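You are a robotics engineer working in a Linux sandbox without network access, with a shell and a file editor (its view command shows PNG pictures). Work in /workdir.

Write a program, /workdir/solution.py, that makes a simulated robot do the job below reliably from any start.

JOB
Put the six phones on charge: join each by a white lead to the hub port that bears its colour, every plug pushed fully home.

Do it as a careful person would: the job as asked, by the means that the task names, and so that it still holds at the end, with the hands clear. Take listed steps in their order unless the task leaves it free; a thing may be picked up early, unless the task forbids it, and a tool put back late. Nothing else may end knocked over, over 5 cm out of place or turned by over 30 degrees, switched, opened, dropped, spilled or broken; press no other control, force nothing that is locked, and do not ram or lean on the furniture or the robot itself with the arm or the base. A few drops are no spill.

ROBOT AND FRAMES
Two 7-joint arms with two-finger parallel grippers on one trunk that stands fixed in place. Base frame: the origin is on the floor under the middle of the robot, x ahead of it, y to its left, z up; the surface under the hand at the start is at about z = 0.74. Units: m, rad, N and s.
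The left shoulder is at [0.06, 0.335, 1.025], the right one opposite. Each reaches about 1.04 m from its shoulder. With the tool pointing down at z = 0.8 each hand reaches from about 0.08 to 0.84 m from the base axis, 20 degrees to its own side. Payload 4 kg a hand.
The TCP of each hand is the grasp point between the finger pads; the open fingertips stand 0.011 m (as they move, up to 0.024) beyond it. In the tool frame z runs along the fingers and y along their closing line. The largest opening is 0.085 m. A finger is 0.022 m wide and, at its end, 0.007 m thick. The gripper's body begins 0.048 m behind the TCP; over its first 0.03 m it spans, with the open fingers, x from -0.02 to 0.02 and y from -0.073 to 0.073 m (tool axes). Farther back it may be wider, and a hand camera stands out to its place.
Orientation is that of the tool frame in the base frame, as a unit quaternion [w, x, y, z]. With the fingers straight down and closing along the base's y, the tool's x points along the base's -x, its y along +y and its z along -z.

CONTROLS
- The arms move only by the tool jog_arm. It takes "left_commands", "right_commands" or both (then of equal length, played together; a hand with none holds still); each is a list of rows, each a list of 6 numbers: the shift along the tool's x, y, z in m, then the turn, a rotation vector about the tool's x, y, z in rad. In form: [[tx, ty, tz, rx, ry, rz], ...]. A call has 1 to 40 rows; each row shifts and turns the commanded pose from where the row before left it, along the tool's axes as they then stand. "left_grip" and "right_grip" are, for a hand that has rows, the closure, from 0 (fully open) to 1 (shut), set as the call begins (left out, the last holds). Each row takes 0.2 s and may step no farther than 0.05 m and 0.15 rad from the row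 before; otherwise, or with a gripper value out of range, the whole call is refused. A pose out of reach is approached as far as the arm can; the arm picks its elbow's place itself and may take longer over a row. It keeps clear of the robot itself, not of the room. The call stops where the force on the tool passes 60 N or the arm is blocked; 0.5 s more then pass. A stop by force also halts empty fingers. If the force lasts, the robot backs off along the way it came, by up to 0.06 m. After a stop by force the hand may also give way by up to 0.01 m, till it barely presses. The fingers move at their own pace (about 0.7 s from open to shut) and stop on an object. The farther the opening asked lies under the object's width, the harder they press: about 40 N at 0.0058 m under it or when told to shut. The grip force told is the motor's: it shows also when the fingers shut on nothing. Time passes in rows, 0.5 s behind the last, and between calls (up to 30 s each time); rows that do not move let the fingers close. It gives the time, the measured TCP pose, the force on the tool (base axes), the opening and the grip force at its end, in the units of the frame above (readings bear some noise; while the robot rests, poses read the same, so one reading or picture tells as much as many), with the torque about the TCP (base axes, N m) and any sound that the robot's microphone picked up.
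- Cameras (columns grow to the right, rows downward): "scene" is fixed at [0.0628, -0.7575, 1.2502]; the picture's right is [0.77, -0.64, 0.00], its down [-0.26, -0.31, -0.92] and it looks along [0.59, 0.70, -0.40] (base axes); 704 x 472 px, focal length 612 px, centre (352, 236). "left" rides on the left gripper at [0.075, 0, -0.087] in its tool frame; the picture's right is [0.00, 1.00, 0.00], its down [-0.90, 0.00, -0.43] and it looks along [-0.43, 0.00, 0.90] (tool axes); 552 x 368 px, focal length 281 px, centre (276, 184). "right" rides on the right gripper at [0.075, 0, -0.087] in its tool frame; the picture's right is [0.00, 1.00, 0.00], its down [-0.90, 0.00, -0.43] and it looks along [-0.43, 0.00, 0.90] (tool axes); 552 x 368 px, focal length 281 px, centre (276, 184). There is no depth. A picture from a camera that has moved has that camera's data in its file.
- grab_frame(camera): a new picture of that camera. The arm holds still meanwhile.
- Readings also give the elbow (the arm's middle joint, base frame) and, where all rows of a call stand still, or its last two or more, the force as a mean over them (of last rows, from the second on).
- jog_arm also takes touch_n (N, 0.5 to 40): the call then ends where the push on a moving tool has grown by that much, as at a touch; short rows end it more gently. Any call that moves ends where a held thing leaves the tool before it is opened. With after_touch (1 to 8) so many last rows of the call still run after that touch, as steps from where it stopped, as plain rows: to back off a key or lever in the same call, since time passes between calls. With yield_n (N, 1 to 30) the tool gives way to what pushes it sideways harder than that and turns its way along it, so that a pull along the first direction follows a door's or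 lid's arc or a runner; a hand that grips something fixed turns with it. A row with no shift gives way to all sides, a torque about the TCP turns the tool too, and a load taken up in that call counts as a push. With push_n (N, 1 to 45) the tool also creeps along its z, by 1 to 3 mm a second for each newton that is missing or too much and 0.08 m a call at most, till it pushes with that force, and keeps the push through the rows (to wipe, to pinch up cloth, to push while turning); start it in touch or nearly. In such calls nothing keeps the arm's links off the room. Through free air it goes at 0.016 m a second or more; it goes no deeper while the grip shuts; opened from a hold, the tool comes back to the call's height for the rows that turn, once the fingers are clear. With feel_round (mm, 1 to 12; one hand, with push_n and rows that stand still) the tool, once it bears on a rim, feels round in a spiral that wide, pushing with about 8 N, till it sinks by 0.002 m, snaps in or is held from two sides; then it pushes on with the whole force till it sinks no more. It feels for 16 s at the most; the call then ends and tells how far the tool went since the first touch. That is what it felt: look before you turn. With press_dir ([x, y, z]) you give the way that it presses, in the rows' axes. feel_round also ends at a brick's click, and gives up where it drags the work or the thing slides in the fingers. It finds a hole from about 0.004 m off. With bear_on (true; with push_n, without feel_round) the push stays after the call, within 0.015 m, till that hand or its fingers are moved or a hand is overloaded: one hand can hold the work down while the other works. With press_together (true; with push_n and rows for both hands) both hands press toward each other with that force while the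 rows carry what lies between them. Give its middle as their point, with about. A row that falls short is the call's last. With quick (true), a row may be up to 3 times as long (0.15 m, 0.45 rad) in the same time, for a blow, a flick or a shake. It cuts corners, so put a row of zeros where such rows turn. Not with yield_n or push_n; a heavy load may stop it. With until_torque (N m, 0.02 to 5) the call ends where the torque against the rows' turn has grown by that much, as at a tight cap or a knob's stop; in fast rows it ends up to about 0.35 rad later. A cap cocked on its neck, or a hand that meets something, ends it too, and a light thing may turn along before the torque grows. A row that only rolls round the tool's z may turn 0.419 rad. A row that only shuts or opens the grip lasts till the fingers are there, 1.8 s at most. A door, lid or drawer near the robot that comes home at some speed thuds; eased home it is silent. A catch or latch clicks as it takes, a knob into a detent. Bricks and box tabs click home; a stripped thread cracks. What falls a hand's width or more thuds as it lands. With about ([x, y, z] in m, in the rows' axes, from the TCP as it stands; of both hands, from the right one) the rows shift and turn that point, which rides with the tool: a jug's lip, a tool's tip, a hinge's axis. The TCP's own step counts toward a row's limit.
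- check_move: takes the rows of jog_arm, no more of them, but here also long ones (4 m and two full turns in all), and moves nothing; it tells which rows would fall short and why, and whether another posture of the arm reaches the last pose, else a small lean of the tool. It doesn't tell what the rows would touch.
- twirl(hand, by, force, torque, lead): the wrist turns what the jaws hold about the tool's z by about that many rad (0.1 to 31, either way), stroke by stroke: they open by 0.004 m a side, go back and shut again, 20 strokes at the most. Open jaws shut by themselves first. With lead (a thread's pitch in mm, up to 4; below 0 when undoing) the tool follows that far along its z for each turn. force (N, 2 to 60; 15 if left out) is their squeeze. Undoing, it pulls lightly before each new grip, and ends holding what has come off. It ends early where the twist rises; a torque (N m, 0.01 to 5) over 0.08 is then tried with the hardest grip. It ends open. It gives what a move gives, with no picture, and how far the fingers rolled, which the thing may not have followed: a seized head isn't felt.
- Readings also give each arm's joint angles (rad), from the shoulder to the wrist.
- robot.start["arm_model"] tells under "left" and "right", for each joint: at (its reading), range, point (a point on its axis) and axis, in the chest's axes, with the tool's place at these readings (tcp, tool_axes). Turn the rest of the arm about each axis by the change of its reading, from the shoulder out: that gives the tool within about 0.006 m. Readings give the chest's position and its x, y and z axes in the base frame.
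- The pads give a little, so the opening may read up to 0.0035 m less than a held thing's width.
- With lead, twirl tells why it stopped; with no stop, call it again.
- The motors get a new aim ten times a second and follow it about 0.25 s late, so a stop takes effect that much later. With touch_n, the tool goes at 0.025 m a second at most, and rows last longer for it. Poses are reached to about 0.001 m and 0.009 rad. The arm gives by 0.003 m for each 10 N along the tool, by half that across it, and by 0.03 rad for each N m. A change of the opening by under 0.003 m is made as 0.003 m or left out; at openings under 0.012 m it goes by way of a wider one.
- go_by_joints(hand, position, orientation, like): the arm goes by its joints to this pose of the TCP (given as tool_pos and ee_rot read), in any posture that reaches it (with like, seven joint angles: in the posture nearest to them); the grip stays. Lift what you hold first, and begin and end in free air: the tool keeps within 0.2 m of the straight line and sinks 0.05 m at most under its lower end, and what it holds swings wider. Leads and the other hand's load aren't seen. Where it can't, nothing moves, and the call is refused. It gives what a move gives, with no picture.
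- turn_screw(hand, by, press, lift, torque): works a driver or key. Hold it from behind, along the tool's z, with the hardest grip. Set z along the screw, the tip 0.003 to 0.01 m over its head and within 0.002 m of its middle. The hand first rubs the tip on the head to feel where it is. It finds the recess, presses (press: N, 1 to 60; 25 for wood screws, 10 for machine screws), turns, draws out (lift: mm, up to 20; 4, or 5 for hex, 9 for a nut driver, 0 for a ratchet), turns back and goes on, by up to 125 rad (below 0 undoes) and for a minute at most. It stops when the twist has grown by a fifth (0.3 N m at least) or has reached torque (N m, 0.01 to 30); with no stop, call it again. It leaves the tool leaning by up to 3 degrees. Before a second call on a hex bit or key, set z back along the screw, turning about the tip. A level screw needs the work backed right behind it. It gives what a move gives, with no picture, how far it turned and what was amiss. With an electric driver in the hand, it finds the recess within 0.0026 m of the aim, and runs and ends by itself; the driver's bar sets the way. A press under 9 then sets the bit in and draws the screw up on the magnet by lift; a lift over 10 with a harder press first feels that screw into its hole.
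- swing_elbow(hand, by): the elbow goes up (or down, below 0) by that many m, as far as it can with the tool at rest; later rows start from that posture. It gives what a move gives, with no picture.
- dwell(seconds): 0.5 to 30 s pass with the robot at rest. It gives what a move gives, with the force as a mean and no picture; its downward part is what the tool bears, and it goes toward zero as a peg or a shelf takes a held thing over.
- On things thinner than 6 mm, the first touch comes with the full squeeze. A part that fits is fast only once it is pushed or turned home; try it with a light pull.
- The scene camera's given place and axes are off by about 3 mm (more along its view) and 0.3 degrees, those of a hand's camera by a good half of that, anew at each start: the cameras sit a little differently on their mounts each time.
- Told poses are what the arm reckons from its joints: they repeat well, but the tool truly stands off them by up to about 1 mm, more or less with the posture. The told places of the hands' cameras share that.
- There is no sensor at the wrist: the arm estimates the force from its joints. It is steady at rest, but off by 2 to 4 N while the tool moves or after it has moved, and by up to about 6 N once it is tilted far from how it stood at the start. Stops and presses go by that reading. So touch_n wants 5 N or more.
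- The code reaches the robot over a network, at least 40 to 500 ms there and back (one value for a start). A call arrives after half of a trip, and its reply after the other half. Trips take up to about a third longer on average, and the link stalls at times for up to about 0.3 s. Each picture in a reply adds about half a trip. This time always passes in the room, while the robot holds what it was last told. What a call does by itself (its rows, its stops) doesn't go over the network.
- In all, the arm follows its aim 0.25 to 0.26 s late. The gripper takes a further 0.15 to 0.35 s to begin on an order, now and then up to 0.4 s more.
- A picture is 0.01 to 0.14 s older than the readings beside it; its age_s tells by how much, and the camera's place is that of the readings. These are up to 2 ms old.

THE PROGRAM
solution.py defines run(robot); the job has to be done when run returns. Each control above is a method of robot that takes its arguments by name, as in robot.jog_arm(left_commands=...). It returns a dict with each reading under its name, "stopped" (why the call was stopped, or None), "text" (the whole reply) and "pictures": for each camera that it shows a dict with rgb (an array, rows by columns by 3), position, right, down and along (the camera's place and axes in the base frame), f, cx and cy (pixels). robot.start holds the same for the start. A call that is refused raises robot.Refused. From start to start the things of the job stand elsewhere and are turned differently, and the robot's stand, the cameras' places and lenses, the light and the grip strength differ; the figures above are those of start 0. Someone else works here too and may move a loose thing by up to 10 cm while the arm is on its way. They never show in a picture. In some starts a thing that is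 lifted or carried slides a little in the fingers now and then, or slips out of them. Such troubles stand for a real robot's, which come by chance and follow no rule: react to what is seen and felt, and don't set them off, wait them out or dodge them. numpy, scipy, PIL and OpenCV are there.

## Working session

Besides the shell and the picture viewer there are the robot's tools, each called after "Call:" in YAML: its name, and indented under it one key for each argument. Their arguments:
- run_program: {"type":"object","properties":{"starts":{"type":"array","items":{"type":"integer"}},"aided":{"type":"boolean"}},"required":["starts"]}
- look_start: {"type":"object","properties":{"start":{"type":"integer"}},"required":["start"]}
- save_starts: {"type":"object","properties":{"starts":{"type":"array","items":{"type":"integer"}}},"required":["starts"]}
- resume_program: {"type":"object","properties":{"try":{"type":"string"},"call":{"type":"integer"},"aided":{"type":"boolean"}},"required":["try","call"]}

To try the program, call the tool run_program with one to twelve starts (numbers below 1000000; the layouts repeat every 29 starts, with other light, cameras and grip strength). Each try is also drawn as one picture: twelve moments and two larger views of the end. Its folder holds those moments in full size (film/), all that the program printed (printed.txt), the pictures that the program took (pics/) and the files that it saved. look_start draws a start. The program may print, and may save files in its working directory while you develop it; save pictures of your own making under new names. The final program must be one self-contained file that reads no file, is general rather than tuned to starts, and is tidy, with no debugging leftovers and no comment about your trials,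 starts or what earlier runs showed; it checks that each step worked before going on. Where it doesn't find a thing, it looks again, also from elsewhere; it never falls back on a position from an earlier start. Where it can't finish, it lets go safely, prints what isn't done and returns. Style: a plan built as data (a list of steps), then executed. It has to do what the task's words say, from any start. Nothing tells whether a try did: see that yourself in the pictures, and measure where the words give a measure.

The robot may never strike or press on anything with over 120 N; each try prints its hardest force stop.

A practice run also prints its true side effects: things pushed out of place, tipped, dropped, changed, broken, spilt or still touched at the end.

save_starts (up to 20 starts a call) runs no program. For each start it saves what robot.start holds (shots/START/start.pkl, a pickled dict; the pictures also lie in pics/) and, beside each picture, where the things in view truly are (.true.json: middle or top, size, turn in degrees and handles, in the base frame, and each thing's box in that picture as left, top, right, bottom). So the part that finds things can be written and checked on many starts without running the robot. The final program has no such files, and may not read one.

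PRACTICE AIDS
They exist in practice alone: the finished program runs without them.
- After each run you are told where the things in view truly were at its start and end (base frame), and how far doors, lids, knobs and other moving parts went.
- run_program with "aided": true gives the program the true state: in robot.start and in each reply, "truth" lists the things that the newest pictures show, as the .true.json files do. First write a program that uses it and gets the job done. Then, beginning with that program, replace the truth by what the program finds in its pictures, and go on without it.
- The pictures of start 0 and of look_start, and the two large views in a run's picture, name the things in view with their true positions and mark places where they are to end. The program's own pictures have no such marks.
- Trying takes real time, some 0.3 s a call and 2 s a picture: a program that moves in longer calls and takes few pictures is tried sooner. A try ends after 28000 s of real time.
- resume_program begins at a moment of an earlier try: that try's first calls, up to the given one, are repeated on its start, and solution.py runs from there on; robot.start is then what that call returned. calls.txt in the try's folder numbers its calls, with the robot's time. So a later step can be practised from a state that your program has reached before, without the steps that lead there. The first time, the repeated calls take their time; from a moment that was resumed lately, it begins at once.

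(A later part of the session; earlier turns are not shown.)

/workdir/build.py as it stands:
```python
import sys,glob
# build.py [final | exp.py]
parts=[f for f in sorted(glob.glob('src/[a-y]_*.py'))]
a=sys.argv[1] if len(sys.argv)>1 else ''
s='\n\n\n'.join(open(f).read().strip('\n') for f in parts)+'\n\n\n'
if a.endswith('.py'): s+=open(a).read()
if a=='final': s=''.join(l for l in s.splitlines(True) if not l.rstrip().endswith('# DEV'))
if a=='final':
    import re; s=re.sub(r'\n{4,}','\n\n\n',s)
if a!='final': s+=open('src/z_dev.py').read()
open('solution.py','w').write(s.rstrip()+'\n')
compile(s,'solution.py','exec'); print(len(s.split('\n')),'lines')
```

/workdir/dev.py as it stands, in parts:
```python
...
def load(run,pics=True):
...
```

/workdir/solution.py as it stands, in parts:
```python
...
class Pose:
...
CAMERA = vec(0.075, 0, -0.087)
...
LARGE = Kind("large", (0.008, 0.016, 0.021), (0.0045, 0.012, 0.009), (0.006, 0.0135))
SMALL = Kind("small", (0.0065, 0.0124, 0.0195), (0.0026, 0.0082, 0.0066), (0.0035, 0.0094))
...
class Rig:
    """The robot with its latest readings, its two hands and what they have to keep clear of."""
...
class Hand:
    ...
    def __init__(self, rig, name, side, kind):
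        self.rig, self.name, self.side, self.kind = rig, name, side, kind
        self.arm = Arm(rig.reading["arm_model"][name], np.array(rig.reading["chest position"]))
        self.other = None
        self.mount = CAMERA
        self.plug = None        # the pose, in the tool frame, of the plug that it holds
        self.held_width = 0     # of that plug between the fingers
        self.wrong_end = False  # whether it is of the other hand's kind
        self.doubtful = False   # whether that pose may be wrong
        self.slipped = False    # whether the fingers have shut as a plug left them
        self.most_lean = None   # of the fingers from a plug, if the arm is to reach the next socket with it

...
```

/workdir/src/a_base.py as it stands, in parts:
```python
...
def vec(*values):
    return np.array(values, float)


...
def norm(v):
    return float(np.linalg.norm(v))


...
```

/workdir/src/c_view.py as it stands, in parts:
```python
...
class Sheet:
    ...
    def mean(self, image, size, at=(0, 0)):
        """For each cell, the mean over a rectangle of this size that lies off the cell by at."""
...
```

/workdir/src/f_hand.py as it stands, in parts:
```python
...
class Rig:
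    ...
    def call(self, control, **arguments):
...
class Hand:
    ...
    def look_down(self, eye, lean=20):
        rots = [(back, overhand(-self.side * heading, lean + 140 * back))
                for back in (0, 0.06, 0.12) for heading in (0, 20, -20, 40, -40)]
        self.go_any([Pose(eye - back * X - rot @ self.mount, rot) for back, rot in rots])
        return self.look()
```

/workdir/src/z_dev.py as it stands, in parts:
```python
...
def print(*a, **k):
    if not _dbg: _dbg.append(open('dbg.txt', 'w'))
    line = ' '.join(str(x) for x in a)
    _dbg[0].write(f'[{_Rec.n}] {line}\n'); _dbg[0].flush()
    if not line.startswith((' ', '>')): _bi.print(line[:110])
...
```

Call:
run_program:
  starts: [128,129,130,131,132,133,134,135,136,137,138,139]

```text
start 128: the program ran to its end; ended at 2069 s after 971 calls; force stops 0; side effects: none; picture: runs/035_start128/film.png
truly, at the start (base frame, m): small lead plug middle [0.405, 0.203, 0.743], turned -64.0 degrees; white charging lead middle [0.542, 0.017, 0.771]; large lead plug middle [0.62, 0.102, 0.744], turned -51.0 degrees; small lead plug middle [0.646, 0.07, 0.743], turned -51.0 degrees; white charging lead middle [0.503, 0.019, 0.742]; large lead plug middle [0.605, -0.034, 0.744], turned -106.0 degrees; small lead plug middle [0.594, -0.074, 0.743], turned -106.0 degrees; white charging lead middle [0.49, -0.337, 0.745]; large lead plug middle [0.616, -0.363, 0.744], turned -117.0 degrees; small lead plug middle [0.597, -0.4, 0.743], turned -117.0 degrees; white charging lead middle [0.334, -0.391, 0.742]; large lead plug middle [0.45, -0.446, 0.744], turned -125.0 degrees; small lead plug middle [0.426, -0.481, 0.743], turned -125.0 degrees; white charging lead middle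 [0.49, -0.508, 0.742]; large lead plug middle [0.612, -0.462, 0.744], turned -85.0 degrees; small lead plug middle [0.615, -0.504, 0.743], turned -85.0 degrees
truly, at the end (base frame, m): white charging lead middle [0.454, -0.049, 0.833]; large lead plug middle [0.372, -0.087, 0.793], turned -90.0 degrees; small lead plug middle [0.45, -0.062, 0.907], turned -88.0 degrees; white charging lead middle [0.487, -0.031, 0.855]; large lead plug middle [0.372, -0.045, 0.793], turned -90.0 degrees; small lead plug middle [0.512, -0.062, 0.929], turned -87.0 degrees; white charging lead middle [0.477, -0.084, 0.89]; large lead plug middle [0.372, -0.129, 0.793], turned -91.0 degrees; small lead plug middle [0.512, -0.15, 0.929], turned -88.0 degrees; white charging lead middle [0.453, -0.199, 0.902]; large lead plug middle [0.372, -0.255, 0.793], turned -91.0 degrees; small lead plug middle [0.45, -0.238, 0.907], turned -88.0 degrees; white charging lead middle [0.493, -0.189, 0.906]; large lead plug middle [0.373, -0.213, 0.793], turned -90.0 degrees; small lead plug middle [0.512, -0.238, 0.929], turned -87.0 degrees; white charging lead middle [0.457, -0.127, 0.873]
port 3: take its other plug: go_by_joints was refused: it found no way there; nothing moved
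port 5: hold both plugs tip first: the fingers missed the hanging plug
All six phones are on charge.

start 129: the program ran to its end; ended at 1916 s after 998 calls; force stops 0; side effects: none; picture: runs/035_start129/film.png
truly, at the start (base frame, m): white charging lead middle [0.62, 0.328, 0.742]; large lead plug middle [0.74, 0.372, 0.744], turned -79.0 degrees; small lead plug middle [0.748, 0.331, 0.743], turned -79.0 degrees; white charging lead middle [0.638, 0.28, 0.745]; large lead plug middle [0.712, 0.251, 0.744], turned -59.0 degrees; small lead plug middle [0.734, 0.215, 0.743], turned -59.0 degrees; white charging lead middle [0.521, 0.211, 0.742]; large lead plug middle [0.64, 0.257, 0.744], turned -78.0 degrees; small lead plug middle [0.649, 0.216, 0.743], turned -78.0 degrees; white charging lead middle [0.602, -0.242, 0.742]; large lead plug middle [0.713, -0.212, 0.744], turned -62.0 degrees; small lead plug middle [0.733, -0.249, 0.743], turned -62.0 degrees; white charging lead middle [0.491, -0.353, 0.742]; large lead plug middle [0.59, -0.272, 0.744], turned -60.0 degrees; small lead plug middle [0.611, -0.308, 0.743], turned -60.0 degrees; white charging lead middle [0.579, -0.405, 0.742]
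truly, at the end (base frame, m): white charging lead middle [0.647, 0.119, 0.85]; large lead plug middle [0.523, 0.105, 0.793], turned -90.0 degrees; small lead plug middle [0.662, 0.089, 0.93], turned -88.0 degrees; white charging lead middle [0.578, -0.017, 0.863]; large lead plug middle [0.522, 0.021, 0.793], turned 89.0 degrees; small lead plug middle [0.662, 0.001, 0.929], turned -87.0 degrees; white charging lead middle [0.629, 0.114, 0.859]; small lead plug middle [0.6, 0.088, 0.907], turned -87.0 degrees; white charging lead middle [0.616, -0.048, 0.9]; large lead plug middle [0.523, -0.105, 0.793], turned -90.0 degrees; small lead plug middle [0.6, -0.088, 0.907], turned -88.0 degrees; white charging lead middle [0.632, -0.028, 0.912]; large lead plug middle [0.522, -0.063, 0.793], turned -90.0 degrees; small lead plug middle [0.662, -0.088, 0.929], turned -87.0 degrees; white charging lead middle [0.6, 0.056, 0.899]; large lead plug middle [0.522, -0.021, 0.793], turned -89.0 degrees
port 3: hold both plugs tip first: the plug was not seen to hang handily
port 6: hold both plugs tip first: the plug slipped out of the right hand
All six phones are on charge.

start 130: the program ran to its end; ended at 1921 s after 935 calls; force stops 0; side effects: none; picture: runs/035_start130/film.png
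truly, at the start (base frame, m): white charging lead middle [0.571, 0.194, 0.744]; large lead plug middle [0.665, 0.19, 0.744], turned -54.0 degrees; small lead plug middle [0.69, 0.157, 0.743], turned -54.0 degrees; white charging lead middle [0.474, 0.222, 0.742]; large lead plug middle [0.601, 0.239, 0.744], turned -91.0 degrees; small lead plug middle [0.6, 0.198, 0.743], turned -92.0 degrees; white charging lead middle [0.447, 0.179, 0.743]; large lead plug middle [0.579, 0.138, 0.744], turned -109.0 degrees; small lead plug middle [0.541, 0.118, 0.743], turned -103.0 degrees; white charging lead middle [0.499, -0.368, 0.743]; large lead plug middle [0.625, -0.352, 0.744], turned -95.0 degrees; small lead plug middle [0.621, -0.394, 0.743], turned -95.0 degrees; white charging lead middle [0.376, -0.337, 0.742]; large lead plug middle [0.491, -0.393, 0.744], turned -125.0 degrees; small lead plug middle [0.467, -0.427, 0.743], turned -125.0 degrees; white charging lead middle [0.549, -0.447, 0.742]
truly, at the end (base frame, m): white charging lead middle [0.537, 0.023, 0.839]; large lead plug middle [0.422, 0.005, 0.793], turned -91.0 degrees; small lead plug middle [0.562, -0.012, 0.929], turned -87.0 degrees; white charging lead middle [0.527, 0.01, 0.859]; large lead plug middle [0.422, -0.037, 0.793], turned -91.0 degrees; small lead plug middle [0.5, -0.011, 0.907], turned -87.0 degrees; white charging lead middle [0.53, -0.037, 0.894]; large lead plug middle [0.423, -0.079, 0.793], turned -90.0 degrees; small lead plug middle [0.562, -0.1, 0.929], turned -88.0 degrees; white charging lead middle [0.549, -0.142, 0.905]; large lead plug middle [0.423, -0.163, 0.793], turned -90.0 degrees; small lead plug middle [0.562, -0.188, 0.929], turned -88.0 degrees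; white charging lead middle [0.505, -0.142, 0.9]; large lead plug middle [0.423, -0.205, 0.793], turned -90.0 degrees; small lead plug middle [0.5, -0.188, 0.907], turned -88.0 degrees; white charging lead middle [0.505, -0.069, 0.908]
All six phones are on charge.

start 131: the program ran to its end; ended at 1835 s after 950 calls; force stops 0; side effects: none; picture: runs/035_start131/film.png
truly, at the start (base frame, m): white charging lead middle [0.443, 0.37, 0.742]; large lead plug middle [0.563, 0.414, 0.744], turned -79.0 degrees; small lead plug middle [0.571, 0.373, 0.743], turned -79.0 degrees; white charging lead middle [0.602, 0.241, 0.742]; large lead plug middle [0.71, 0.203, 0.744], turned -97.0 degrees; small lead plug middle [0.705, 0.161, 0.743], turned -97.0 degrees; white charging lead middle [0.474, 0.24, 0.742]; large lead plug middle [0.601, 0.22, 0.744], turned -109.0 degrees; small lead plug middle [0.587, 0.18, 0.743], turned -109.0 degrees; white charging lead middle [0.46, -0.209, 0.742]; large lead plug middle [0.588, -0.205, 0.744], turned -97.0 degrees; small lead plug middle [0.582, -0.246, 0.743], turned -97.0 degrees; white charging lead middle [0.421, -0.359, 0.742]; large lead plug middle [0.528, -0.287, 0.744], turned -65.0 degrees; small lead plug middle [0.545, -0.325, 0.743], turned -65.0 degrees; white charging lead middle [0.585, -0.403, 0.742]
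truly, at the end (base frame, m): white charging lead middle [0.592, 0.111, 0.845]; large lead plug middle [0.472, 0.105, 0.793], turned -92.0 degrees; small lead plug middle [0.612, 0.088, 0.929], turned -87.0 degrees; white charging lead middle [0.56, 0.122, 0.842]; large lead plug middle [0.473, 0.063, 0.793], turned -90.0 degrees; small lead plug middle [0.55, 0.088, 0.908], turned -88.0 degrees; white charging lead middle [0.578, 0.062, 0.891]; large lead plug middle [0.472, 0.021, 0.793], turned -91.0 degrees; small lead plug middle [0.612, 0.0, 0.929], turned -87.0 degrees; white charging lead middle [0.572, -0.053, 0.904]; large lead plug middle [0.472, -0.105, 0.793], turned -90.0 degrees; small lead plug middle [0.55, -0.088, 0.907], turned -87.0 degrees; white charging lead middle [0.598, -0.044, 0.906]; large lead plug middle [0.472, -0.063, 0.793], turned -90.0 degrees; small lead plug middle [0.612, -0.088, 0.929], turned -87.0 degrees; white charging lead middle [0.569, 0.037, 0.9]
port 3: hold both plugs tip first: the plug slipped out of the left hand
port 3: plug it into the phone: the plug slipped out of the left hand
port 5: hold both plugs tip first: the plug slipped out of the right hand
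All six phones are on charge.

start 132: the program ran to its end; ended at 1925 s after 907 calls; force stops 0; side effects: none; picture: runs/035_start132/film.png
truly, at the start (base frame, m): white charging lead middle [0.485, 0.182, 0.743]; large lead plug middle [0.607, 0.225, 0.744], turned -80.0 degrees; small lead plug middle [0.613, 0.185, 0.743], turned -82.0 degrees; white charging lead middle [0.287, 0.254, 0.742]; large lead plug middle [0.415, 0.259, 0.744], turned -97.0 degrees; small lead plug middle [0.41, 0.218, 0.743], turned -97.0 degrees; white charging lead middle [0.425, 0.145, 0.743]; large lead plug middle [0.55, 0.143, 0.745], turned -101.0 degrees; small lead plug middle [0.549, 0.111, 0.743], turned -96.0 degrees; white charging lead middle [0.461, -0.354, 0.742]; large lead plug middle [0.563, -0.276, 0.744], turned -62.0 degrees; small lead plug middle [0.582, -0.313, 0.743], turned -62.0 degrees; white charging lead middle [0.316, -0.32, 0.743]; large lead plug middle [0.445, -0.313, 0.744], turned -97.0 degrees; small lead plug middle [0.438, -0.358, 0.744], turned -96.0 degrees; white charging lead middle [0.385, -0.453, 0.742]
truly, at the end (base frame, m): white charging lead middle [0.453, 0.052, 0.834]; large lead plug middle [0.372, 0.013, 0.793], turned -91.0 degrees; small lead plug middle [0.45, 0.038, 0.907], turned -87.0 degrees; white charging lead middle [0.49, 0.064, 0.848]; large lead plug middle [0.372, 0.055, 0.793], turned -92.0 degrees; small lead plug middle [0.512, 0.038, 0.929], turned -87.0 degrees; white charging lead middle [0.48, 0.013, 0.893]; large lead plug middle [0.373, -0.029, 0.793], turned -91.0 degrees; small lead plug middle [0.512, -0.05, 0.929], turned -87.0 degrees; white charging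 lead middle [0.497, -0.092, 0.907]; large lead plug middle [0.373, -0.113, 0.793], turned -90.0 degrees; small lead plug middle [0.512, -0.138, 0.929], turned -88.0 degrees; white charging lead middle [0.453, -0.09, 0.901]; large lead plug middle [0.373, -0.155, 0.793], turned -91.0 degrees; small lead plug middle [0.45, -0.138, 0.907], turned -87.0 degrees; white charging lead middle [0.47, -0.016, 0.899]
All six phones are on charge.

start 133: the program ran to its end; ended at 1733 s after 942 calls; force stops 0; side effects: none; picture: runs/035_start133/film.png
truly, at the start (base frame, m): white charging lead middle [0.399, 0.373, 0.742]; large lead plug middle [0.525, 0.396, 0.744], turned -89.0 degrees; small lead plug middle [0.526, 0.354, 0.743], turned -89.0 degrees; white charging lead middle [0.569, 0.29, 0.742]; large lead plug middle [0.697, 0.276, 0.744], turned -105.0 degrees; small lead plug middle [0.685, 0.236, 0.743], turned -105.0 degrees; white charging lead middle [0.37, 0.233, 0.742]; large lead plug middle [0.498, 0.223, 0.744], turned -104.0 degrees; small lead plug middle [0.488, 0.182, 0.743], turned -104.0 degrees; white charging lead middle [0.598, -0.277, 0.743]; large lead plug middle [0.715, -0.222, 0.744], turned -81.0 degrees; small lead plug middle [0.725, -0.264, 0.743], turned -74.0 degrees; white charging lead middle [0.485, -0.301, 0.744]; large lead plug middle [0.613, -0.286, 0.744], turned -92.0 degrees; small lead plug middle [0.609, -0.323, 0.744], turned -96.0 degrees; white charging lead middle [0.432, -0.446, 0.74]
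truly, at the end (base frame, m): white charging lead middle [0.591, 0.113, 0.849]; large lead plug middle [0.472, 0.105, 0.793], turned -91.0 degrees; small lead plug middle [0.609, 0.088, 0.929], turned -87.0 degrees; white charging lead middle [0.576, 0.113, 0.857]; large lead plug middle [0.472, 0.063, 0.793], turned -91.0 degrees; small lead plug middle [0.55, 0.088, 0.907], turned -87.0 degrees; white charging lead middle [0.58, 0.063, 0.897]; large lead plug middle [0.472, 0.021, 0.793], turned -91.0 degrees; small lead plug middle [0.612, 0.0, 0.929], turned -87.0 degrees; white charging lead middle [0.586, -0.022, 0.908]; large lead plug middle [0.472, -0.063, 0.793], turned -89.0 degrees; small lead plug middle [0.612, -0.088, 0.929], turned -88.0 degrees; white charging lead middle [0.545, -0.031, 0.901]; large lead plug middle [0.472, -0.105, 0.793], turned -91.0 degrees; small lead plug middle [0.55, -0.088, 0.907], turned -89.0 degrees; white charging lead middle [0.568, 0.034, 0.9]
port 5: pick a lead up: the fingers could not get round the plug
port 6: hold both plugs tip first: the plug slipped out of the right hand
All six phones are on charge.

start 134: the program ran to its end; ended at 1774 s after 893 calls; force stops 0; side effects: none; picture: runs/035_start134/film.png
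truly, at the start (base frame, m): white charging lead middle [0.529, 0.302, 0.742]; large lead plug middle [0.657, 0.3, 0.744], turned -100.0 degrees; small lead plug middle [0.649, 0.258, 0.743], turned -100.0 degrees; white charging lead middle [0.33, 0.183, 0.743]; large lead plug middle [0.454, 0.214, 0.744], turned -86.0 degrees; small lead plug middle [0.457, 0.172, 0.744], turned -85.0 degrees; white charging lead middle [0.483, 0.162, 0.742]; large lead plug middle [0.611, 0.172, 0.744], turned -95.0 degrees; small lead plug middle [0.607, 0.13, 0.743], turned -95.0 degrees; white charging lead middle [0.522, -0.308, 0.742]; large lead plug middle [0.65, -0.311, 0.744], turned -100.0 degrees; small lead plug middle [0.642, -0.352, 0.743], turned -100.0 degrees; white charging lead middle [0.368, -0.423, 0.742]; large lead plug middle [0.494, -0.401, 0.744], turned -89.0 degrees; small lead plug middle [0.494, -0.443, 0.743], turned -89.0 degrees; white charging lead middle [0.439, -0.507, 0.742]
truly, at the end (base frame, m): white charging lead middle [0.541, 0.012, 0.849]; large lead plug middle [0.422, 0.005, 0.793], turned -91.0 degrees; small lead plug middle [0.562, -0.012, 0.929], turned -87.0 degrees; white charging lead middle [0.526, 0.011, 0.858]; large lead plug middle [0.422, -0.037, 0.793], turned -91.0 degrees; small lead plug middle [0.5, -0.011, 0.907], turned -87.0 degrees; white charging lead middle [0.529, -0.036, 0.896]; large lead plug middle [0.422, -0.079, 0.793], turned -90.0 degrees; small lead plug middle [0.562, -0.1, 0.929], turned -87.0 degrees; white charging lead middle [0.5, -0.136, 0.9]; large lead plug middle [0.422, -0.205, 0.793], turned -91.0 degrees; small lead plug middle [0.5, -0.188, 0.907], turned -88.0 degrees; white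 charging lead middle [0.545, -0.143, 0.908]; large lead plug middle [0.422, -0.163, 0.793], turned -91.0 degrees; small lead plug middle [0.562, -0.188, 0.929], turned -87.0 degrees; white charging lead middle [0.517, -0.066, 0.899]
All six phones are on charge.

start 135: the program ran to its end; ended at 2171 s after 1029 calls; force stops 0; side effects: none; picture: runs/035_start135/film.png
truly, at the start (base frame, m): white charging lead middle [0.499, 0.214, 0.745]; large lead plug middle [0.606, 0.284, 0.744], turned -69.0 degrees; small lead plug middle [0.621, 0.245, 0.743], turned -69.0 degrees; white charging lead middle [0.337, 0.282, 0.742]; large lead plug middle [0.464, 0.262, 0.744], turned -108.0 degrees; small lead plug middle [0.45, 0.222, 0.743], turned -108.0 degrees; white charging lead middle [0.334, 0.121, 0.742]; large lead plug middle [0.444, 0.171, 0.744], turned -60.0 degrees; small lead plug middle [0.465, 0.135, 0.743], turned -60.0 degrees; white charging lead middle [0.525, -0.212, 0.745]; large lead plug middle [0.59, -0.108, 0.744], turned -93.0 degrees; small lead plug middle [0.587, -0.15, 0.743], turned -93.0 degrees; white charging lead middle [0.489, -0.289, 0.742]; large lead plug middle [0.619, -0.269, 0.744], turned -112.0 degrees; small lead plug middle [0.603, -0.308, 0.743], turned -112.0 degrees; white charging lead middle [0.372, -0.49, 0.741]
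truly, at the end (base frame, m): white charging lead middle [0.491, 0.06, 0.846]; large lead plug middle [0.372, 0.055, 0.793], turned -91.0 degrees; small lead plug middle [0.512, 0.038, 0.929], turned -87.0 degrees; white charging lead middle [0.452, 0.053, 0.833]; large lead plug middle [0.372, 0.013, 0.793], turned -91.0 degrees; small lead plug middle [0.45, 0.038, 0.907], turned -88.0 degrees; white charging lead middle [0.477, 0.014, 0.893]; large lead plug middle [0.372, -0.029, 0.793], turned -90.0 degrees; small lead plug middle [0.511, -0.05, 0.929], turned -87.0 degrees; white charging lead middle [0.397, -0.126, 0.836]; large lead plug middle [0.373, -0.155, 0.793], turned -90.0 degrees; small lead plug middle [0.45, -0.138, 0.907], turned 92.0 degrees; white charging lead middle [0.494, -0.091, 0.903]; large lead plug middle [0.372, -0.113, 0.793], turned -90.0 degrees; small lead plug middle [0.512, -0.138, 0.929], turned -87.0 degrees; white charging lead middle [0.469, -0.016, 0.899]
port 5: plug it into the phone: the plug slipped out of the right hand
port 6: take its other plug: the plug was not seen to hang handily
port 6: hold both plugs tip first: the plug slipped out of the left hand
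All six phones are on charge.

start 136: the program ran to its end; ended at 1920 s after 970 calls; force stops 0; side effects: none; picture: runs/035_start136/film.png
truly, at the start (base frame, m): white charging lead middle [0.458, 0.25, 0.742]; large lead plug middle [0.582, 0.213, 0.744], turned -115.0 degrees; small lead plug middle [0.562, 0.176, 0.743], turned -116.0 degrees; white charging lead middle [0.32, 0.299, 0.743]; large lead plug middle [0.435, 0.247, 0.744], turned -122.0 degrees; small lead plug middle [0.415, 0.211, 0.743], turned -124.0 degrees; white charging lead middle [0.363, 0.171, 0.742]; large lead plug middle [0.491, 0.186, 0.744], turned -93.0 degrees; small lead plug middle [0.488, 0.144, 0.743], turned -93.0 degrees; white charging lead middle [0.369, -0.229, 0.742]; large lead plug middle [0.499, -0.253, 0.744], turned -128.0 degrees; small lead plug middle [0.473, -0.286, 0.743], turned -128.0 degrees; white charging lead middle [0.478, -0.4, 0.743]; large lead plug middle [0.594, -0.358, 0.744], turned -86.0 degrees; small lead plug middle [0.61, -0.398, 0.743], turned -78.0 degrees; white charging lead middle [0.412, -0.422, 0.743]
truly, at the end (base frame, m): white charging lead middle [0.491, 0.062, 0.849]; large lead plug middle [0.372, 0.055, 0.793], turned -91.0 degrees; small lead plug middle [0.512, 0.038, 0.929], turned -87.0 degrees; white charging lead middle [0.453, 0.051, 0.833]; large lead plug middle [0.372, 0.013, 0.793], turned -91.0 degrees; small lead plug middle [0.45, 0.038, 0.907], turned -87.0 degrees; white charging lead middle [0.479, 0.012, 0.893]; large lead plug middle [0.372, -0.029, 0.793], turned -91.0 degrees; small lead plug middle [0.512, -0.05, 0.929], turned -87.0 degrees; white charging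 lead middle [0.455, -0.109, 0.901]; large lead plug middle [0.372, -0.155, 0.793], turned -90.0 degrees; small lead plug middle [0.45, -0.138, 0.907], turned -89.0 degrees; white charging lead middle [0.494, -0.093, 0.909]; large lead plug middle [0.372, -0.113, 0.793], turned -91.0 degrees; small lead plug middle [0.512, -0.138, 0.929], turned -87.0 degrees; white charging lead middle [0.469, -0.017, 0.9]
port 4: take its other plug: the right arm has no safe way to [ 0.137 -0.285  1.522]
All six phones are on charge.

start 137: the program ran to its end; ended at 2862 s after 1265 calls; force stops 0; side effects: none; picture: runs/035_start137/film.png
truly, at the start (base frame, m): white charging lead middle [0.389, 0.441, 0.74]; large lead plug middle [0.507, 0.39, 0.744], turned -123.0 degrees; small lead plug middle [0.484, 0.355, 0.743], turned -123.0 degrees; white charging lead middle [0.509, 0.318, 0.742]; large lead plug middle [0.639, 0.297, 0.744], turned -122.0 degrees; small lead plug middle [0.616, 0.262, 0.743], turned -122.0 degrees; white charging lead middle [0.53, 0.194, 0.742]; large lead plug middle [0.656, 0.218, 0.744], turned -89.0 degrees; small lead plug middle [0.657, 0.176, 0.743], turned -89.0 degrees; white charging lead middle [0.513, -0.21, 0.742]; large lead plug middle [0.637, -0.21, 0.744], turned -91.0 degrees; small lead plug middle [0.636, -0.251, 0.743], turned -91.0 degrees; white charging lead middle [0.465, -0.347, 0.743]; large lead plug middle [0.546, -0.249, 0.744], turned -47.0 degrees; small lead plug middle [0.56, -0.265, 0.744], turned -41.0 degrees; white charging lead middle [0.554, -0.338, 0.742]
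truly, at the end (base frame, m): white charging lead middle [0.542, 0.112, 0.845]; small lead plug middle [0.562, 0.088, 0.929], turned -87.0 degrees; white charging lead middle [0.503, 0.108, 0.848]; large lead plug middle [0.422, 0.063, 0.793], turned -90.0 degrees; small lead plug middle [0.5, 0.088, 0.907], turned -88.0 degrees; white charging lead middle [0.529, 0.062, 0.892]; large lead plug middle [0.422, 0.021, 0.793], turned -91.0 degrees; small lead plug middle [0.561, 0.0, 0.929], turned -87.0 degrees; white charging lead middle [0.515, -0.051, 0.917]; large lead plug middle [0.422, -0.105, 0.793], turned -90.0 degrees; small lead plug middle [0.5, -0.088, 0.907], turned -90.0 degrees; white charging lead middle [0.534, -0.021, 0.906]; large lead plug middle [0.422, -0.063, 0.793], turned -90.0 degrees; small lead plug middle [0.562, -0.088, 0.929], turned -87.0 degrees; white charging lead middle [0.52, 0.033, 0.899]; large lead plug middle [0.422, -0.021, 0.793], turned -91.0 degrees
port 4: hold both plugs tip first: the plug slipped out of the left hand
port 5: hold both plugs tip first: the plug slipped out of the right hand
port 5: take its other plug: the plug slipped out of the left hand
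port 5: pick a lead up: the fingers could not get round the plug
port 6: take its other plug: the plug was not seen to hang handily
port 6: take its other plug: the plug was not seen to hang handily
port 6: take its other plug: the plug was not seen to hang handily
All six phones are on charge.

start 138: the program ran to its end; ended at 2066 s after 1045 calls; force stops 0; side effects: none; picture: runs/035_start138/film.png
truly, at the start (base frame, m): white charging lead middle [0.517, 0.238, 0.742]; large lead plug middle [0.648, 0.246, 0.744], turned -96.0 degrees; small lead plug middle [0.637, 0.202, 0.743], turned -92.0 degrees; white charging lead middle [0.456, 0.208, 0.744]; large lead plug middle [0.565, 0.279, 0.745], turned -66.0 degrees; small lead plug middle [0.577, 0.241, 0.744], turned -71.0 degrees; white charging lead middle [0.582, 0.051, 0.813]; large lead plug middle [0.647, 0.065, 0.744], turned -91.0 degrees; small lead plug middle [0.646, 0.023, 0.744], turned -91.0 degrees; white charging lead middle [0.4, -0.327, 0.742]; large lead plug middle [0.495, -0.241, 0.745], turned -58.0 degrees; small lead plug middle [0.518, -0.277, 0.743], turned -58.0 degrees; white charging lead middle [0.472, -0.24, 0.742]; large lead plug middle [0.6, -0.221, 0.744], turned -92.0 degrees; small lead plug middle [0.597, -0.263, 0.743], turned -93.0 degrees; white charging lead middle [0.341, -0.441, 0.742]
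truly, at the end (base frame, m): white charging lead middle [0.526, 0.06, 0.856]; large lead plug middle [0.422, 0.013, 0.793], turned -91.0 degrees; small lead plug middle [0.5, 0.039, 0.907], turned -87.0 degrees; white charging lead middle [0.54, 0.063, 0.848]; large lead plug middle [0.422, 0.055, 0.793], turned -92.0 degrees; small lead plug middle [0.559, 0.038, 0.929], turned -87.0 degrees; white charging lead middle [0.527, 0.013, 0.892]; large lead plug middle [0.422, -0.029, 0.793], turned -90.0 degrees; small lead plug middle [0.562, -0.05, 0.93], turned -88.0 degrees; white charging lead middle [0.522, -0.105, 0.909]; large lead plug middle [0.422, -0.155, 0.793], turned -90.0 degrees; small lead plug middle [0.5, -0.138, 0.907], turned -89.0 degrees; white charging lead middle [0.517, -0.016, 0.901]; large lead plug middle [0.422, -0.071, 0.793], turned -90.0 degrees; small lead plug middle [0.5, -0.05, 0.907], turned -87.0 degrees; white charging lead middle [0.532, -0.071, 0.908]
All six phones are on charge.

start 139: the program ran to its end; ended at 1984 s after 926 calls; force stops 0; side effects: none; picture: runs/035_start139/film.png
truly, at the start (base frame, m): white charging lead middle [0.61, 0.259, 0.742]; large lead plug middle [0.732, 0.299, 0.744], turned -81.0 degrees; small lead plug middle [0.738, 0.258, 0.743], turned -81.0 degrees; white charging lead middle [0.429, 0.193, 0.744]; large lead plug middle [0.541, 0.256, 0.745], turned -71.0 degrees; small lead plug middle [0.554, 0.217, 0.744], turned -66.0 degrees; white charging lead middle [0.454, 0.218, 0.743]; large lead plug middle [0.572, 0.165, 0.744], turned -124.0 degrees; small lead plug middle [0.543, 0.127, 0.744], turned -122.0 degrees; white charging lead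 middle [0.628, -0.289, 0.743]; large lead plug middle [0.754, -0.312, 0.744], turned -112.0 degrees; small lead plug middle [0.738, -0.351, 0.743], turned -112.0 degrees; white charging lead middle [0.499, -0.315, 0.742]; large lead plug middle [0.627, -0.312, 0.744], turned -98.0 degrees; small lead plug middle [0.621, -0.353, 0.743], turned -98.0 degrees; white charging lead middle [0.567, -0.482, 0.742]
truly, at the end (base frame, m): white charging lead middle [0.64, 0.065, 0.845]; large lead plug middle [0.522, 0.055, 0.793], turned -92.0 degrees; small lead plug middle [0.662, 0.038, 0.929], turned -87.0 degrees; white charging lead middle [0.603, 0.073, 0.842]; large lead plug middle [0.522, 0.013, 0.793], turned -91.0 degrees; small lead plug middle [0.6, 0.038, 0.907], turned -87.0 degrees; white charging lead middle [0.628, 0.011, 0.891]; large lead plug middle [0.522, -0.029, 0.793], turned -90.0 degrees; small lead plug middle [0.662, -0.05, 0.929], turned -88.0 degrees; white charging lead middle [0.623, -0.102, 0.906]; large lead plug middle [0.523, -0.155, 0.793], turned -90.0 degrees; small lead plug middle [0.6, -0.138, 0.907], turned -87.0 degrees; white charging lead middle [0.649, -0.093, 0.904]; large lead plug middle [0.522, -0.113, 0.793], turned -91.0 degrees; small lead plug middle [0.662, -0.138, 0.929], turned -88.0 degrees; white charging lead middle [0.619, -0.014, 0.9]
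port 1: hold both plugs tip first: the fingers missed the hanging plug
All six phones are on charge.
```

```bash
cd /workdir && cp solution.py solution_final_035.py && ls runs/035_start128 runs/035_start128/film && sed -n 1,5p runs/035_start128/calls.txt && for s in $(seq 128 139); do d=runs/035_start$s; echo $s snap $(grep -c -i snap $d/calls.txt) pop $(grep -c -i pop $d/calls.txt) thud $(grep -c -i thud $d/calls.txt); done; du -sh runs; df -h . | tail -1
```

```text
runs/035_start128:
calls.txt
film
film.png
pics
printed.txt
solution.py

runs/035_start128/film:
00_0s.png
01_61s.png
02_119s.png
03_190s.png
04_307s.png
05_478s.png
06_733s.png
07_908s.png
08_1119s.png
09_1376s.png
10_1693s.png
11_2069s.png
1 0.2 s grab_frame
2 0.7 s grab_frame
3 2.9 s go_by_joints
4 14.4 s go_by_joints
5 14.7 s grab_frame
128 snap 0 pop 0 thud 0
129 snap 0 pop 0 thud 0
130 snap 0 pop 0 thud 0
131 snap 0 pop 0 thud 0
132 snap 0 pop 0 thud 0
133 snap 0 pop 0 thud 0
134 snap 0 pop 0 thud 0
135 snap 0 pop 0 thud 0
136 snap 0 pop 0 thud 0
137 snap 0 pop 0 thud 0
138 snap 0 pop 0 thud 0
139 snap 0 pop 0 thud 0
6.3G	runs
/dev/vda        252G  8.4G   73G  11% /
```

View /workdir/runs/035_start137/film.png

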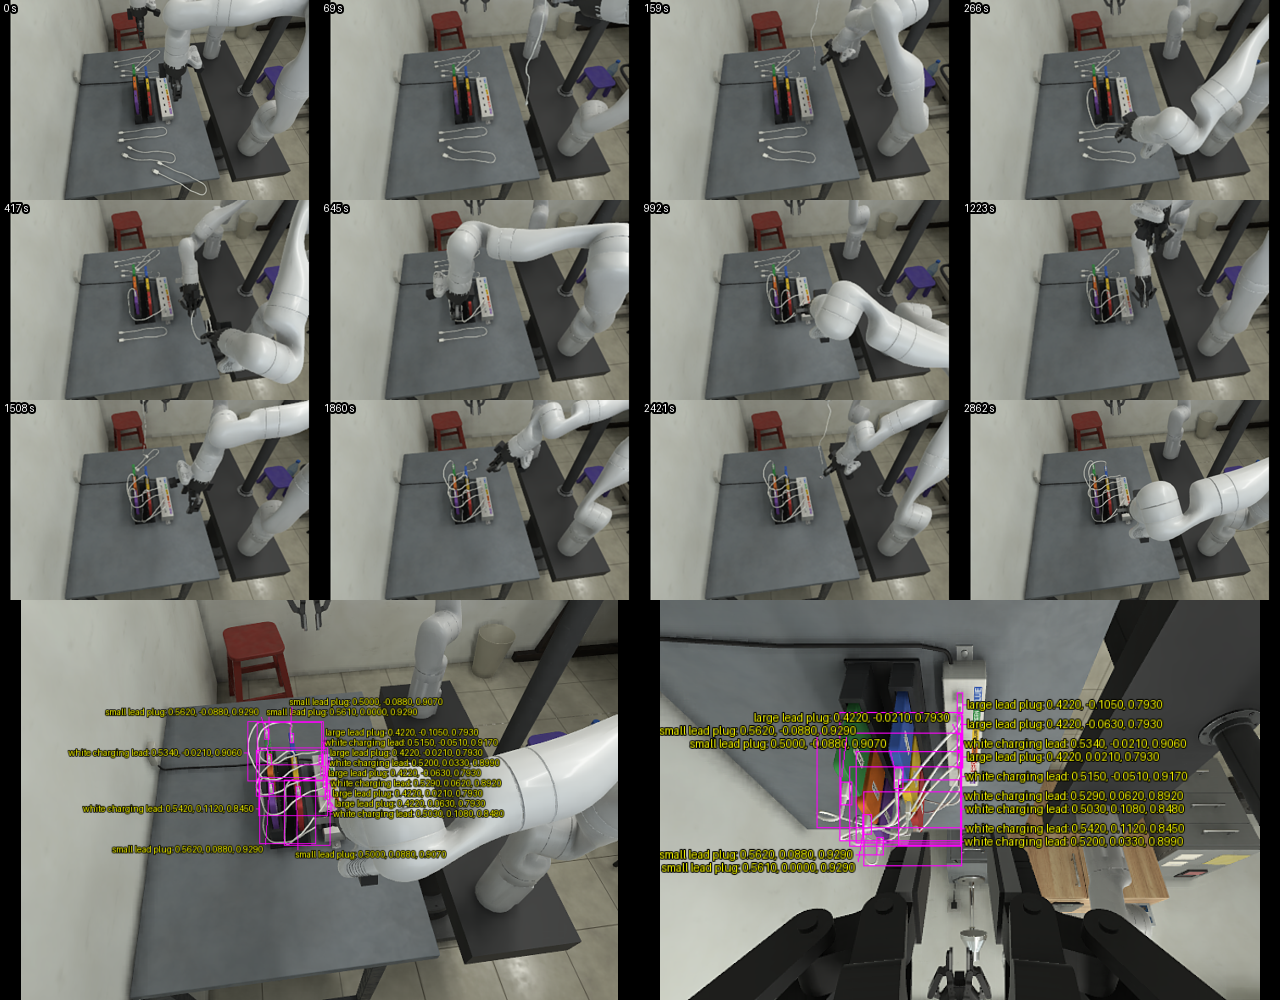

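```bash
cd /workdir && cat src/z_dev.py; for s in $(seq 128 139); do tail -1 runs/035_start$s/calls.txt; done; ls runs/035_start137/pics | tail -8; ls runs/035_start137/pics | wc -l
```

```text
# ---- development shim
import pickle as _pk, time as _tm, traceback as _tb, builtins as _bi, sys as _sys
_dbg = []
def print(*a, **k):
    if not _dbg: _dbg.append(open('dbg.txt', 'w'))
    line = ' '.join(str(x) for x in a)
    _dbg[0].write(f'[{_Rec.n}] {line}\n'); _dbg[0].flush()
    if not line.startswith((' ', '>')): _bi.print(line[:110])
class _Rec:
    n = 0
    def __init__(s, r):
        s._r = r; s.start = r.start; s.Refused = r.Refused; s.f = open('log.pkl', 'wb'); _pk.dump(('start', {}, r.start), s.f)
        s.truth = r.start.get('truth')
    def __getattr__(s, name):
        def f(**k):
            _Rec.n += 1
            try: rep = getattr(s._r, name)(**k)
            except s._r.Refused as e:
                _pk.dump((name, k, str(e)), s.f); s.f.flush(); print('   REFUSED', name, str(e)[:150]); raise
            d = dict(rep)
            if name != 'grab_frame': d.pop('pictures', None); d.pop('truth', None)
            else: d['pictures'] = {c: dict(p, rgb=cv2.imencode('.png', p['rgb'])[1]) for c, p in d['pictures'].items()}
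            _pk.dump((name, k, d), s.f); s.f.flush()
            if rep.get('truth') is not None: s.truth = rep['truth']
            if rep.get('stopped') and 'touch_n' not in k: print('   STOPPED', name, rep['stopped'][:150])
            return rep
        return f
def _true(self, kind, near, r=.1):
    T=[x for x in (self.rig.robot.truth or []) if x['name'].startswith(kind.name) and x['centre'][2]>.755 and norm(np.array(x['centre'])-near)<r]
    return min(T,key=lambda x:norm(np.array(x['centre'])-near)) if T else None
def _report(self, what, plug, kind, share, hand=None):
    c=plug.point([0,0,-.011]);x=_true(self,kind,c,.03);o=''
    if x: o=f"err {((c-x['centre'])*1e3).round(1)} yaw {wrap(bearing(plug.rot[:,1])-x['yaw'],180):.0f} tilt {np.degrees(np.arccos(-plug.rot[2,2])):.0f}/{x.get('tilt')}"
    if hand: p=hand.pose.inverse()*plug;o+=f" moved {((p.pos-hand.plug.pos)*1e3).round(1)} grip {(p.local(PAD_CORNER)*1e3).round(1)} lean {lean_of(p):.0f}"
    print('   ',what,round(share,2),o)
Job.report=_report
_sight=Job.sight_hanging
def _sh(self,taker,station):
    p,views=_sight(self,taker,station)
    if p is None:
        x=_true(self,taker.kind,station)
        print('   unseen',round(hanging_plug.share,2),x and (((np.array(x['centre'])-.011*Z-station)*1e3).round(),x['yaw'],x.get('tilt')));return p,views
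    d=p.rot.T@-Z;print('   hang',taker.name,((p.pos-station)*1e3).round(),'ypr',np.round([wrap(bearing(p.rot[:,1])-90-self.facing(taker)),pitch_of(p),np.degrees(np.arcsin(d[1]))]))
    self.report('far',p,taker.kind,hanging_plug.share)
    return p,views
Job.sight_hanging=_sh
_run = run
def run(robot):
    np.set_printoptions(precision=4, suppress=True, linewidth=170)
    try: _run(_Rec(robot))
    except Exception: print('ERROR', _tb.format_exc()); _tb.print_exc(file=_sys.stdout)
def _restore(robot, run, call):
    f = open(f'/workdir/runs/{run}/log.pkl', 'rb'); st = {}
    for i in range(call + 1):
        r = _pk.load(f)[2]
        if not isinstance(r, str): st.update(r)
    st.update(robot.start); robot.start = st
def _pp(p): return None if p is None else (p.pos, p.rot)
def _snap(job):
    if not job.links: return
    d = dict(hub=_pp(job.hub), holes={(l.colour, k.name): p for l in job.links for k, p in l.holes.items()}, plugged=[(l.colour, k.name) for l in job.links for k in l.plugged], tried=job.tried,
             bare=[(h.name, s) for h, s in job.bare], hands=[(h.mount, _pp(h.plug)) for h in job.rig.hands])
    with open('state.pkl', 'ab') as f: _pk.dump((_Rec.n, d), f)
def _resume(robot, run, call):
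    _restore(robot, run, call); f = open(f'/workdir/runs/{run}/state.pkl', 'rb'); job = Job(robot); K = dict(large=LARGE, small=SMALL)
    while f.peek(1):
        n, x = _pk.load(f)
        if n <= call: d = x
    job.hub = Pose(*d['hub']); job.table = job.hub.shifted(-HUB_HEIGHT * Z); job.tried = d['tried']
    job.bare = {(getattr(job.rig, h), s) for h, s in d['bare']}
    job.links = [Link(c, {K[k]: d['holes'][c, k] for k in K}, {K[k] for k in K if (c, k) in d['plugged']}) for c in sorted(HUES, key=lambda c: -d['holes'][c, 'large'][1])]
    job.map_obstacles()
    for h, (m, p) in zip(job.rig.hands, d['hands']): h.mount, h.plug, h.held_width = m, p and Pose(*p), h.opening
    return job
def _resumed(job):
    return _setup(job.rig.robot) if '_setup' in globals() else job
969 2069.3 s go_by_joints
998 1915.8 s go_by_joints
932 1921.2 s go_by_joints
950 1834.9 s go_by_joints
907 1924.5 s go_by_joints
941 1733.4 s go_by_joints
891 1773.9 s go_by_joints
1028 2171.4 s go_by_joints
970 1920.3 s go_by_joints
1265 2861.7 s go_by_joints
1044 2066.3 s go_by_joints
926 1984.0 s go_by_joints
985_left.json
985_left.png
989_left.json
989_left.png
993_right.json
993_right.png
997_right.json
997_right.png
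380
```

```bash
cd /workdir && ls shots | head -3 && cat > exp_check.py <<'E'
def run(robot):
    import pickle
    st = pickle.load(open('/workdir/shots/0/start.pkl', 'rb')); st.update(robot.start); robot.start = st
    rig = Rig(robot); seen = {}
    def note(t):
        for x in t or []:
            if 'plug' in x['name'] or 'phone' in x['name']: seen[x['name'], tuple(np.round(x['centre'], 4))] = x.get('tilt')
    note(st.get('truth'))
    for c in ('scene', 'right', 'left'): note(rig.call('grab_frame', camera=c).get('truth'))
    mid = np.mean([k[1] for k in seen if k[0].startswith('large')], 0)
    for dx, dy in ((0.06, 0.0), (0.03, 0.08), (0.03, -0.08)):
        try: rig.left.look_down(vec(mid[0] + dx, mid[1] + dy, 1.2)); note(rig.reading.get('truth'))
        except Setback as e: print(e)
    for name in sorted({k[0] for k in seen}):
        rows = []
        for (n, p), tilt in sorted(seen.items(), key=lambda e: (round(e[0][1][1], 2), e[0][1][0])):
            if n == name and all(norm(np.array(p) - q) > .004 for q in rows): rows.append(np.array(p))
        print(name, len(rows), ' '.join(f'({p[0]:.3f},{p[1]:.3f},{p[2]:.4f})' for p in rows))
E
python3 build.py exp_check.py
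```

```text
0
1
10
2235 lines
```

Call:
resume_program:
  try: "035_start137"
  call: 1265
  aided: true

```text
start 137: the program ran to its end; ended at 2873 s after 9 calls; force stops 0; side effects: none; picture: runs/036_start137/film.png
truly, at the start (base frame, m): white charging lead middle [0.389, 0.441, 0.74]; large lead plug middle [0.507, 0.39, 0.744], turned -123.0 degrees; small lead plug middle [0.484, 0.355, 0.743], turned -123.0 degrees; white charging lead middle [0.509, 0.318, 0.742]; large lead plug middle [0.639, 0.297, 0.744], turned -122.0 degrees; small lead plug middle [0.616, 0.262, 0.743], turned -122.0 degrees; white charging lead middle [0.53, 0.194, 0.742]; large lead plug middle [0.656, 0.218, 0.744], turned -89.0 degrees; small lead plug middle [0.657, 0.176, 0.743], turned -89.0 degrees; white charging lead middle [0.513, -0.21, 0.742]; large lead plug middle [0.637, -0.21, 0.744], turned -91.0 degrees; small lead plug middle [0.636, -0.251, 0.743], turned -91.0 degrees; white charging lead middle [0.465, -0.347, 0.743]; large lead plug middle [0.546, -0.249, 0.744], turned -47.0 degrees; small lead plug middle [0.56, -0.265, 0.744], turned -41.0 degrees; white charging lead middle [0.554, -0.338, 0.742]
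truly, at the end (base frame, m): white charging lead middle [0.542, 0.112, 0.845]; large lead plug middle [0.422, 0.105, 0.793], turned -92.0 degrees; small lead plug middle [0.562, 0.088, 0.929], turned -87.0 degrees; white charging lead middle [0.503, 0.108, 0.848]; large lead plug middle [0.422, 0.063, 0.793], turned -90.0 degrees; small lead plug middle [0.5, 0.088, 0.907], turned -88.0 degrees; white charging lead middle [0.529, 0.062, 0.892]; large lead plug middle [0.422, 0.021, 0.793], turned -91.0 degrees; small lead plug middle [0.561, 0.0, 0.929], turned -87.0 degrees; white charging lead middle [0.515, -0.051, 0.917]; large lead plug middle [0.422, -0.105, 0.793], turned -90.0 degrees; small lead plug middle [0.5, -0.088, 0.907], turned -90.0 degrees; white charging lead middle [0.534, -0.021, 0.906]; large lead plug middle [0.422, -0.063, 0.793], turned -90.0 degrees; small lead plug middle [0.562, -0.088, 0.929], turned -87.0 degrees; white charging lead middle [0.52, 0.033, 0.899]
large lead plug 5 (0.422,-0.105,0.7930) (0.422,-0.063,0.7930) (0.422,0.021,0.7930) (0.422,0.063,0.7930) (0.422
small lead plug 5 (0.500,-0.088,0.9070) (0.562,-0.088,0.9290) (0.561,0.000,0.9290) (0.500,0.088,0.9070) (0.562
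```

```bash
cd /workdir && export OMP_NUM_THREADS=1 OPENBLAS_NUM_THREADS=1 && cp solution_final_035.py solution.py && cat runs/035_start137/pics/997_right.json && cat > t71.py <<'E'
import json,glob,os,sys
from solution import *
HUB={128:(.372,-.150),129:(.5225,0),130:(.4225,-.1),131:(.472,0),132:(.3725,-.05),133:(.472,0),134:(.422,-.1),135:(.372,-.05),136:(.372,-.05),137:(.422,0),138:(.422,-.05),139:(.522,-.05)}
def load(f):
    j=json.load(open(f[:-4]+'.json'));j['rgb']=cv2.imread(f)[...,::-1].copy();return j
def tool_of(j):
    A=np.array([j['right'],j['down'],j['along']]).T
    a=np.arctan2(.43,.90);B=np.array([[0,1,0],[-np.cos(a),0,-np.sin(a)],[-np.sin(a),0,np.cos(a)]]).T
    R=A@B.T;return Pose(np.array(j['position'])-R@CAMERA,R)
tiles=[]
for s,(hx,hy) in HUB.items():
    fs=sorted(glob.glob(f'runs/035_start{s}/pics/*.png'),key=lambda f:int(os.path.basename(f).split('_')[0]))
    row=[]
    spots={'left':(LARGE,vec(hx,hy+(-.063 if s==138 else -.021),.781)),'right':(SMALL,vec(hx+(.14 if s==138 else .078),hy+(-.088 if s==138 else 0),0))}
    for cam,(kind,hole) in spots.items():
        mine=[f for f in fs if f.endswith(cam+'.png')]
        j=load(mine[-1] if cam=='right' else mine[-1])
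        im=j['rgb'].copy();row.append(im)
    t=np.hstack(row);cv2.putText(t,str(s),(5,25),0,.8,(255,0,0),2);tiles.append(t)
for k in (0,1):
    m=np.vstack([np.hstack(tiles[6*k+2*r:6*k+2*r+2]) for r in range(3)]);cv2.imwrite(f'v/end{k}.png',cv2.resize(m,None,fx=.8,fy=.8,interpolation=cv2.INTER_AREA)[...,::-1])
E
python3 t71.py
```

```text
{"position": [0.359, -0.3509, 0.9462], "right": [-0.5295, 0.8483, 0.0018], "down": [0.8345, 0.5204, 0.1814], "along": [0.1529, 0.0975, -0.9834], "f": 281.1, "cx": 276.0, "cy": 184.0, "age_s": 0.025}
```

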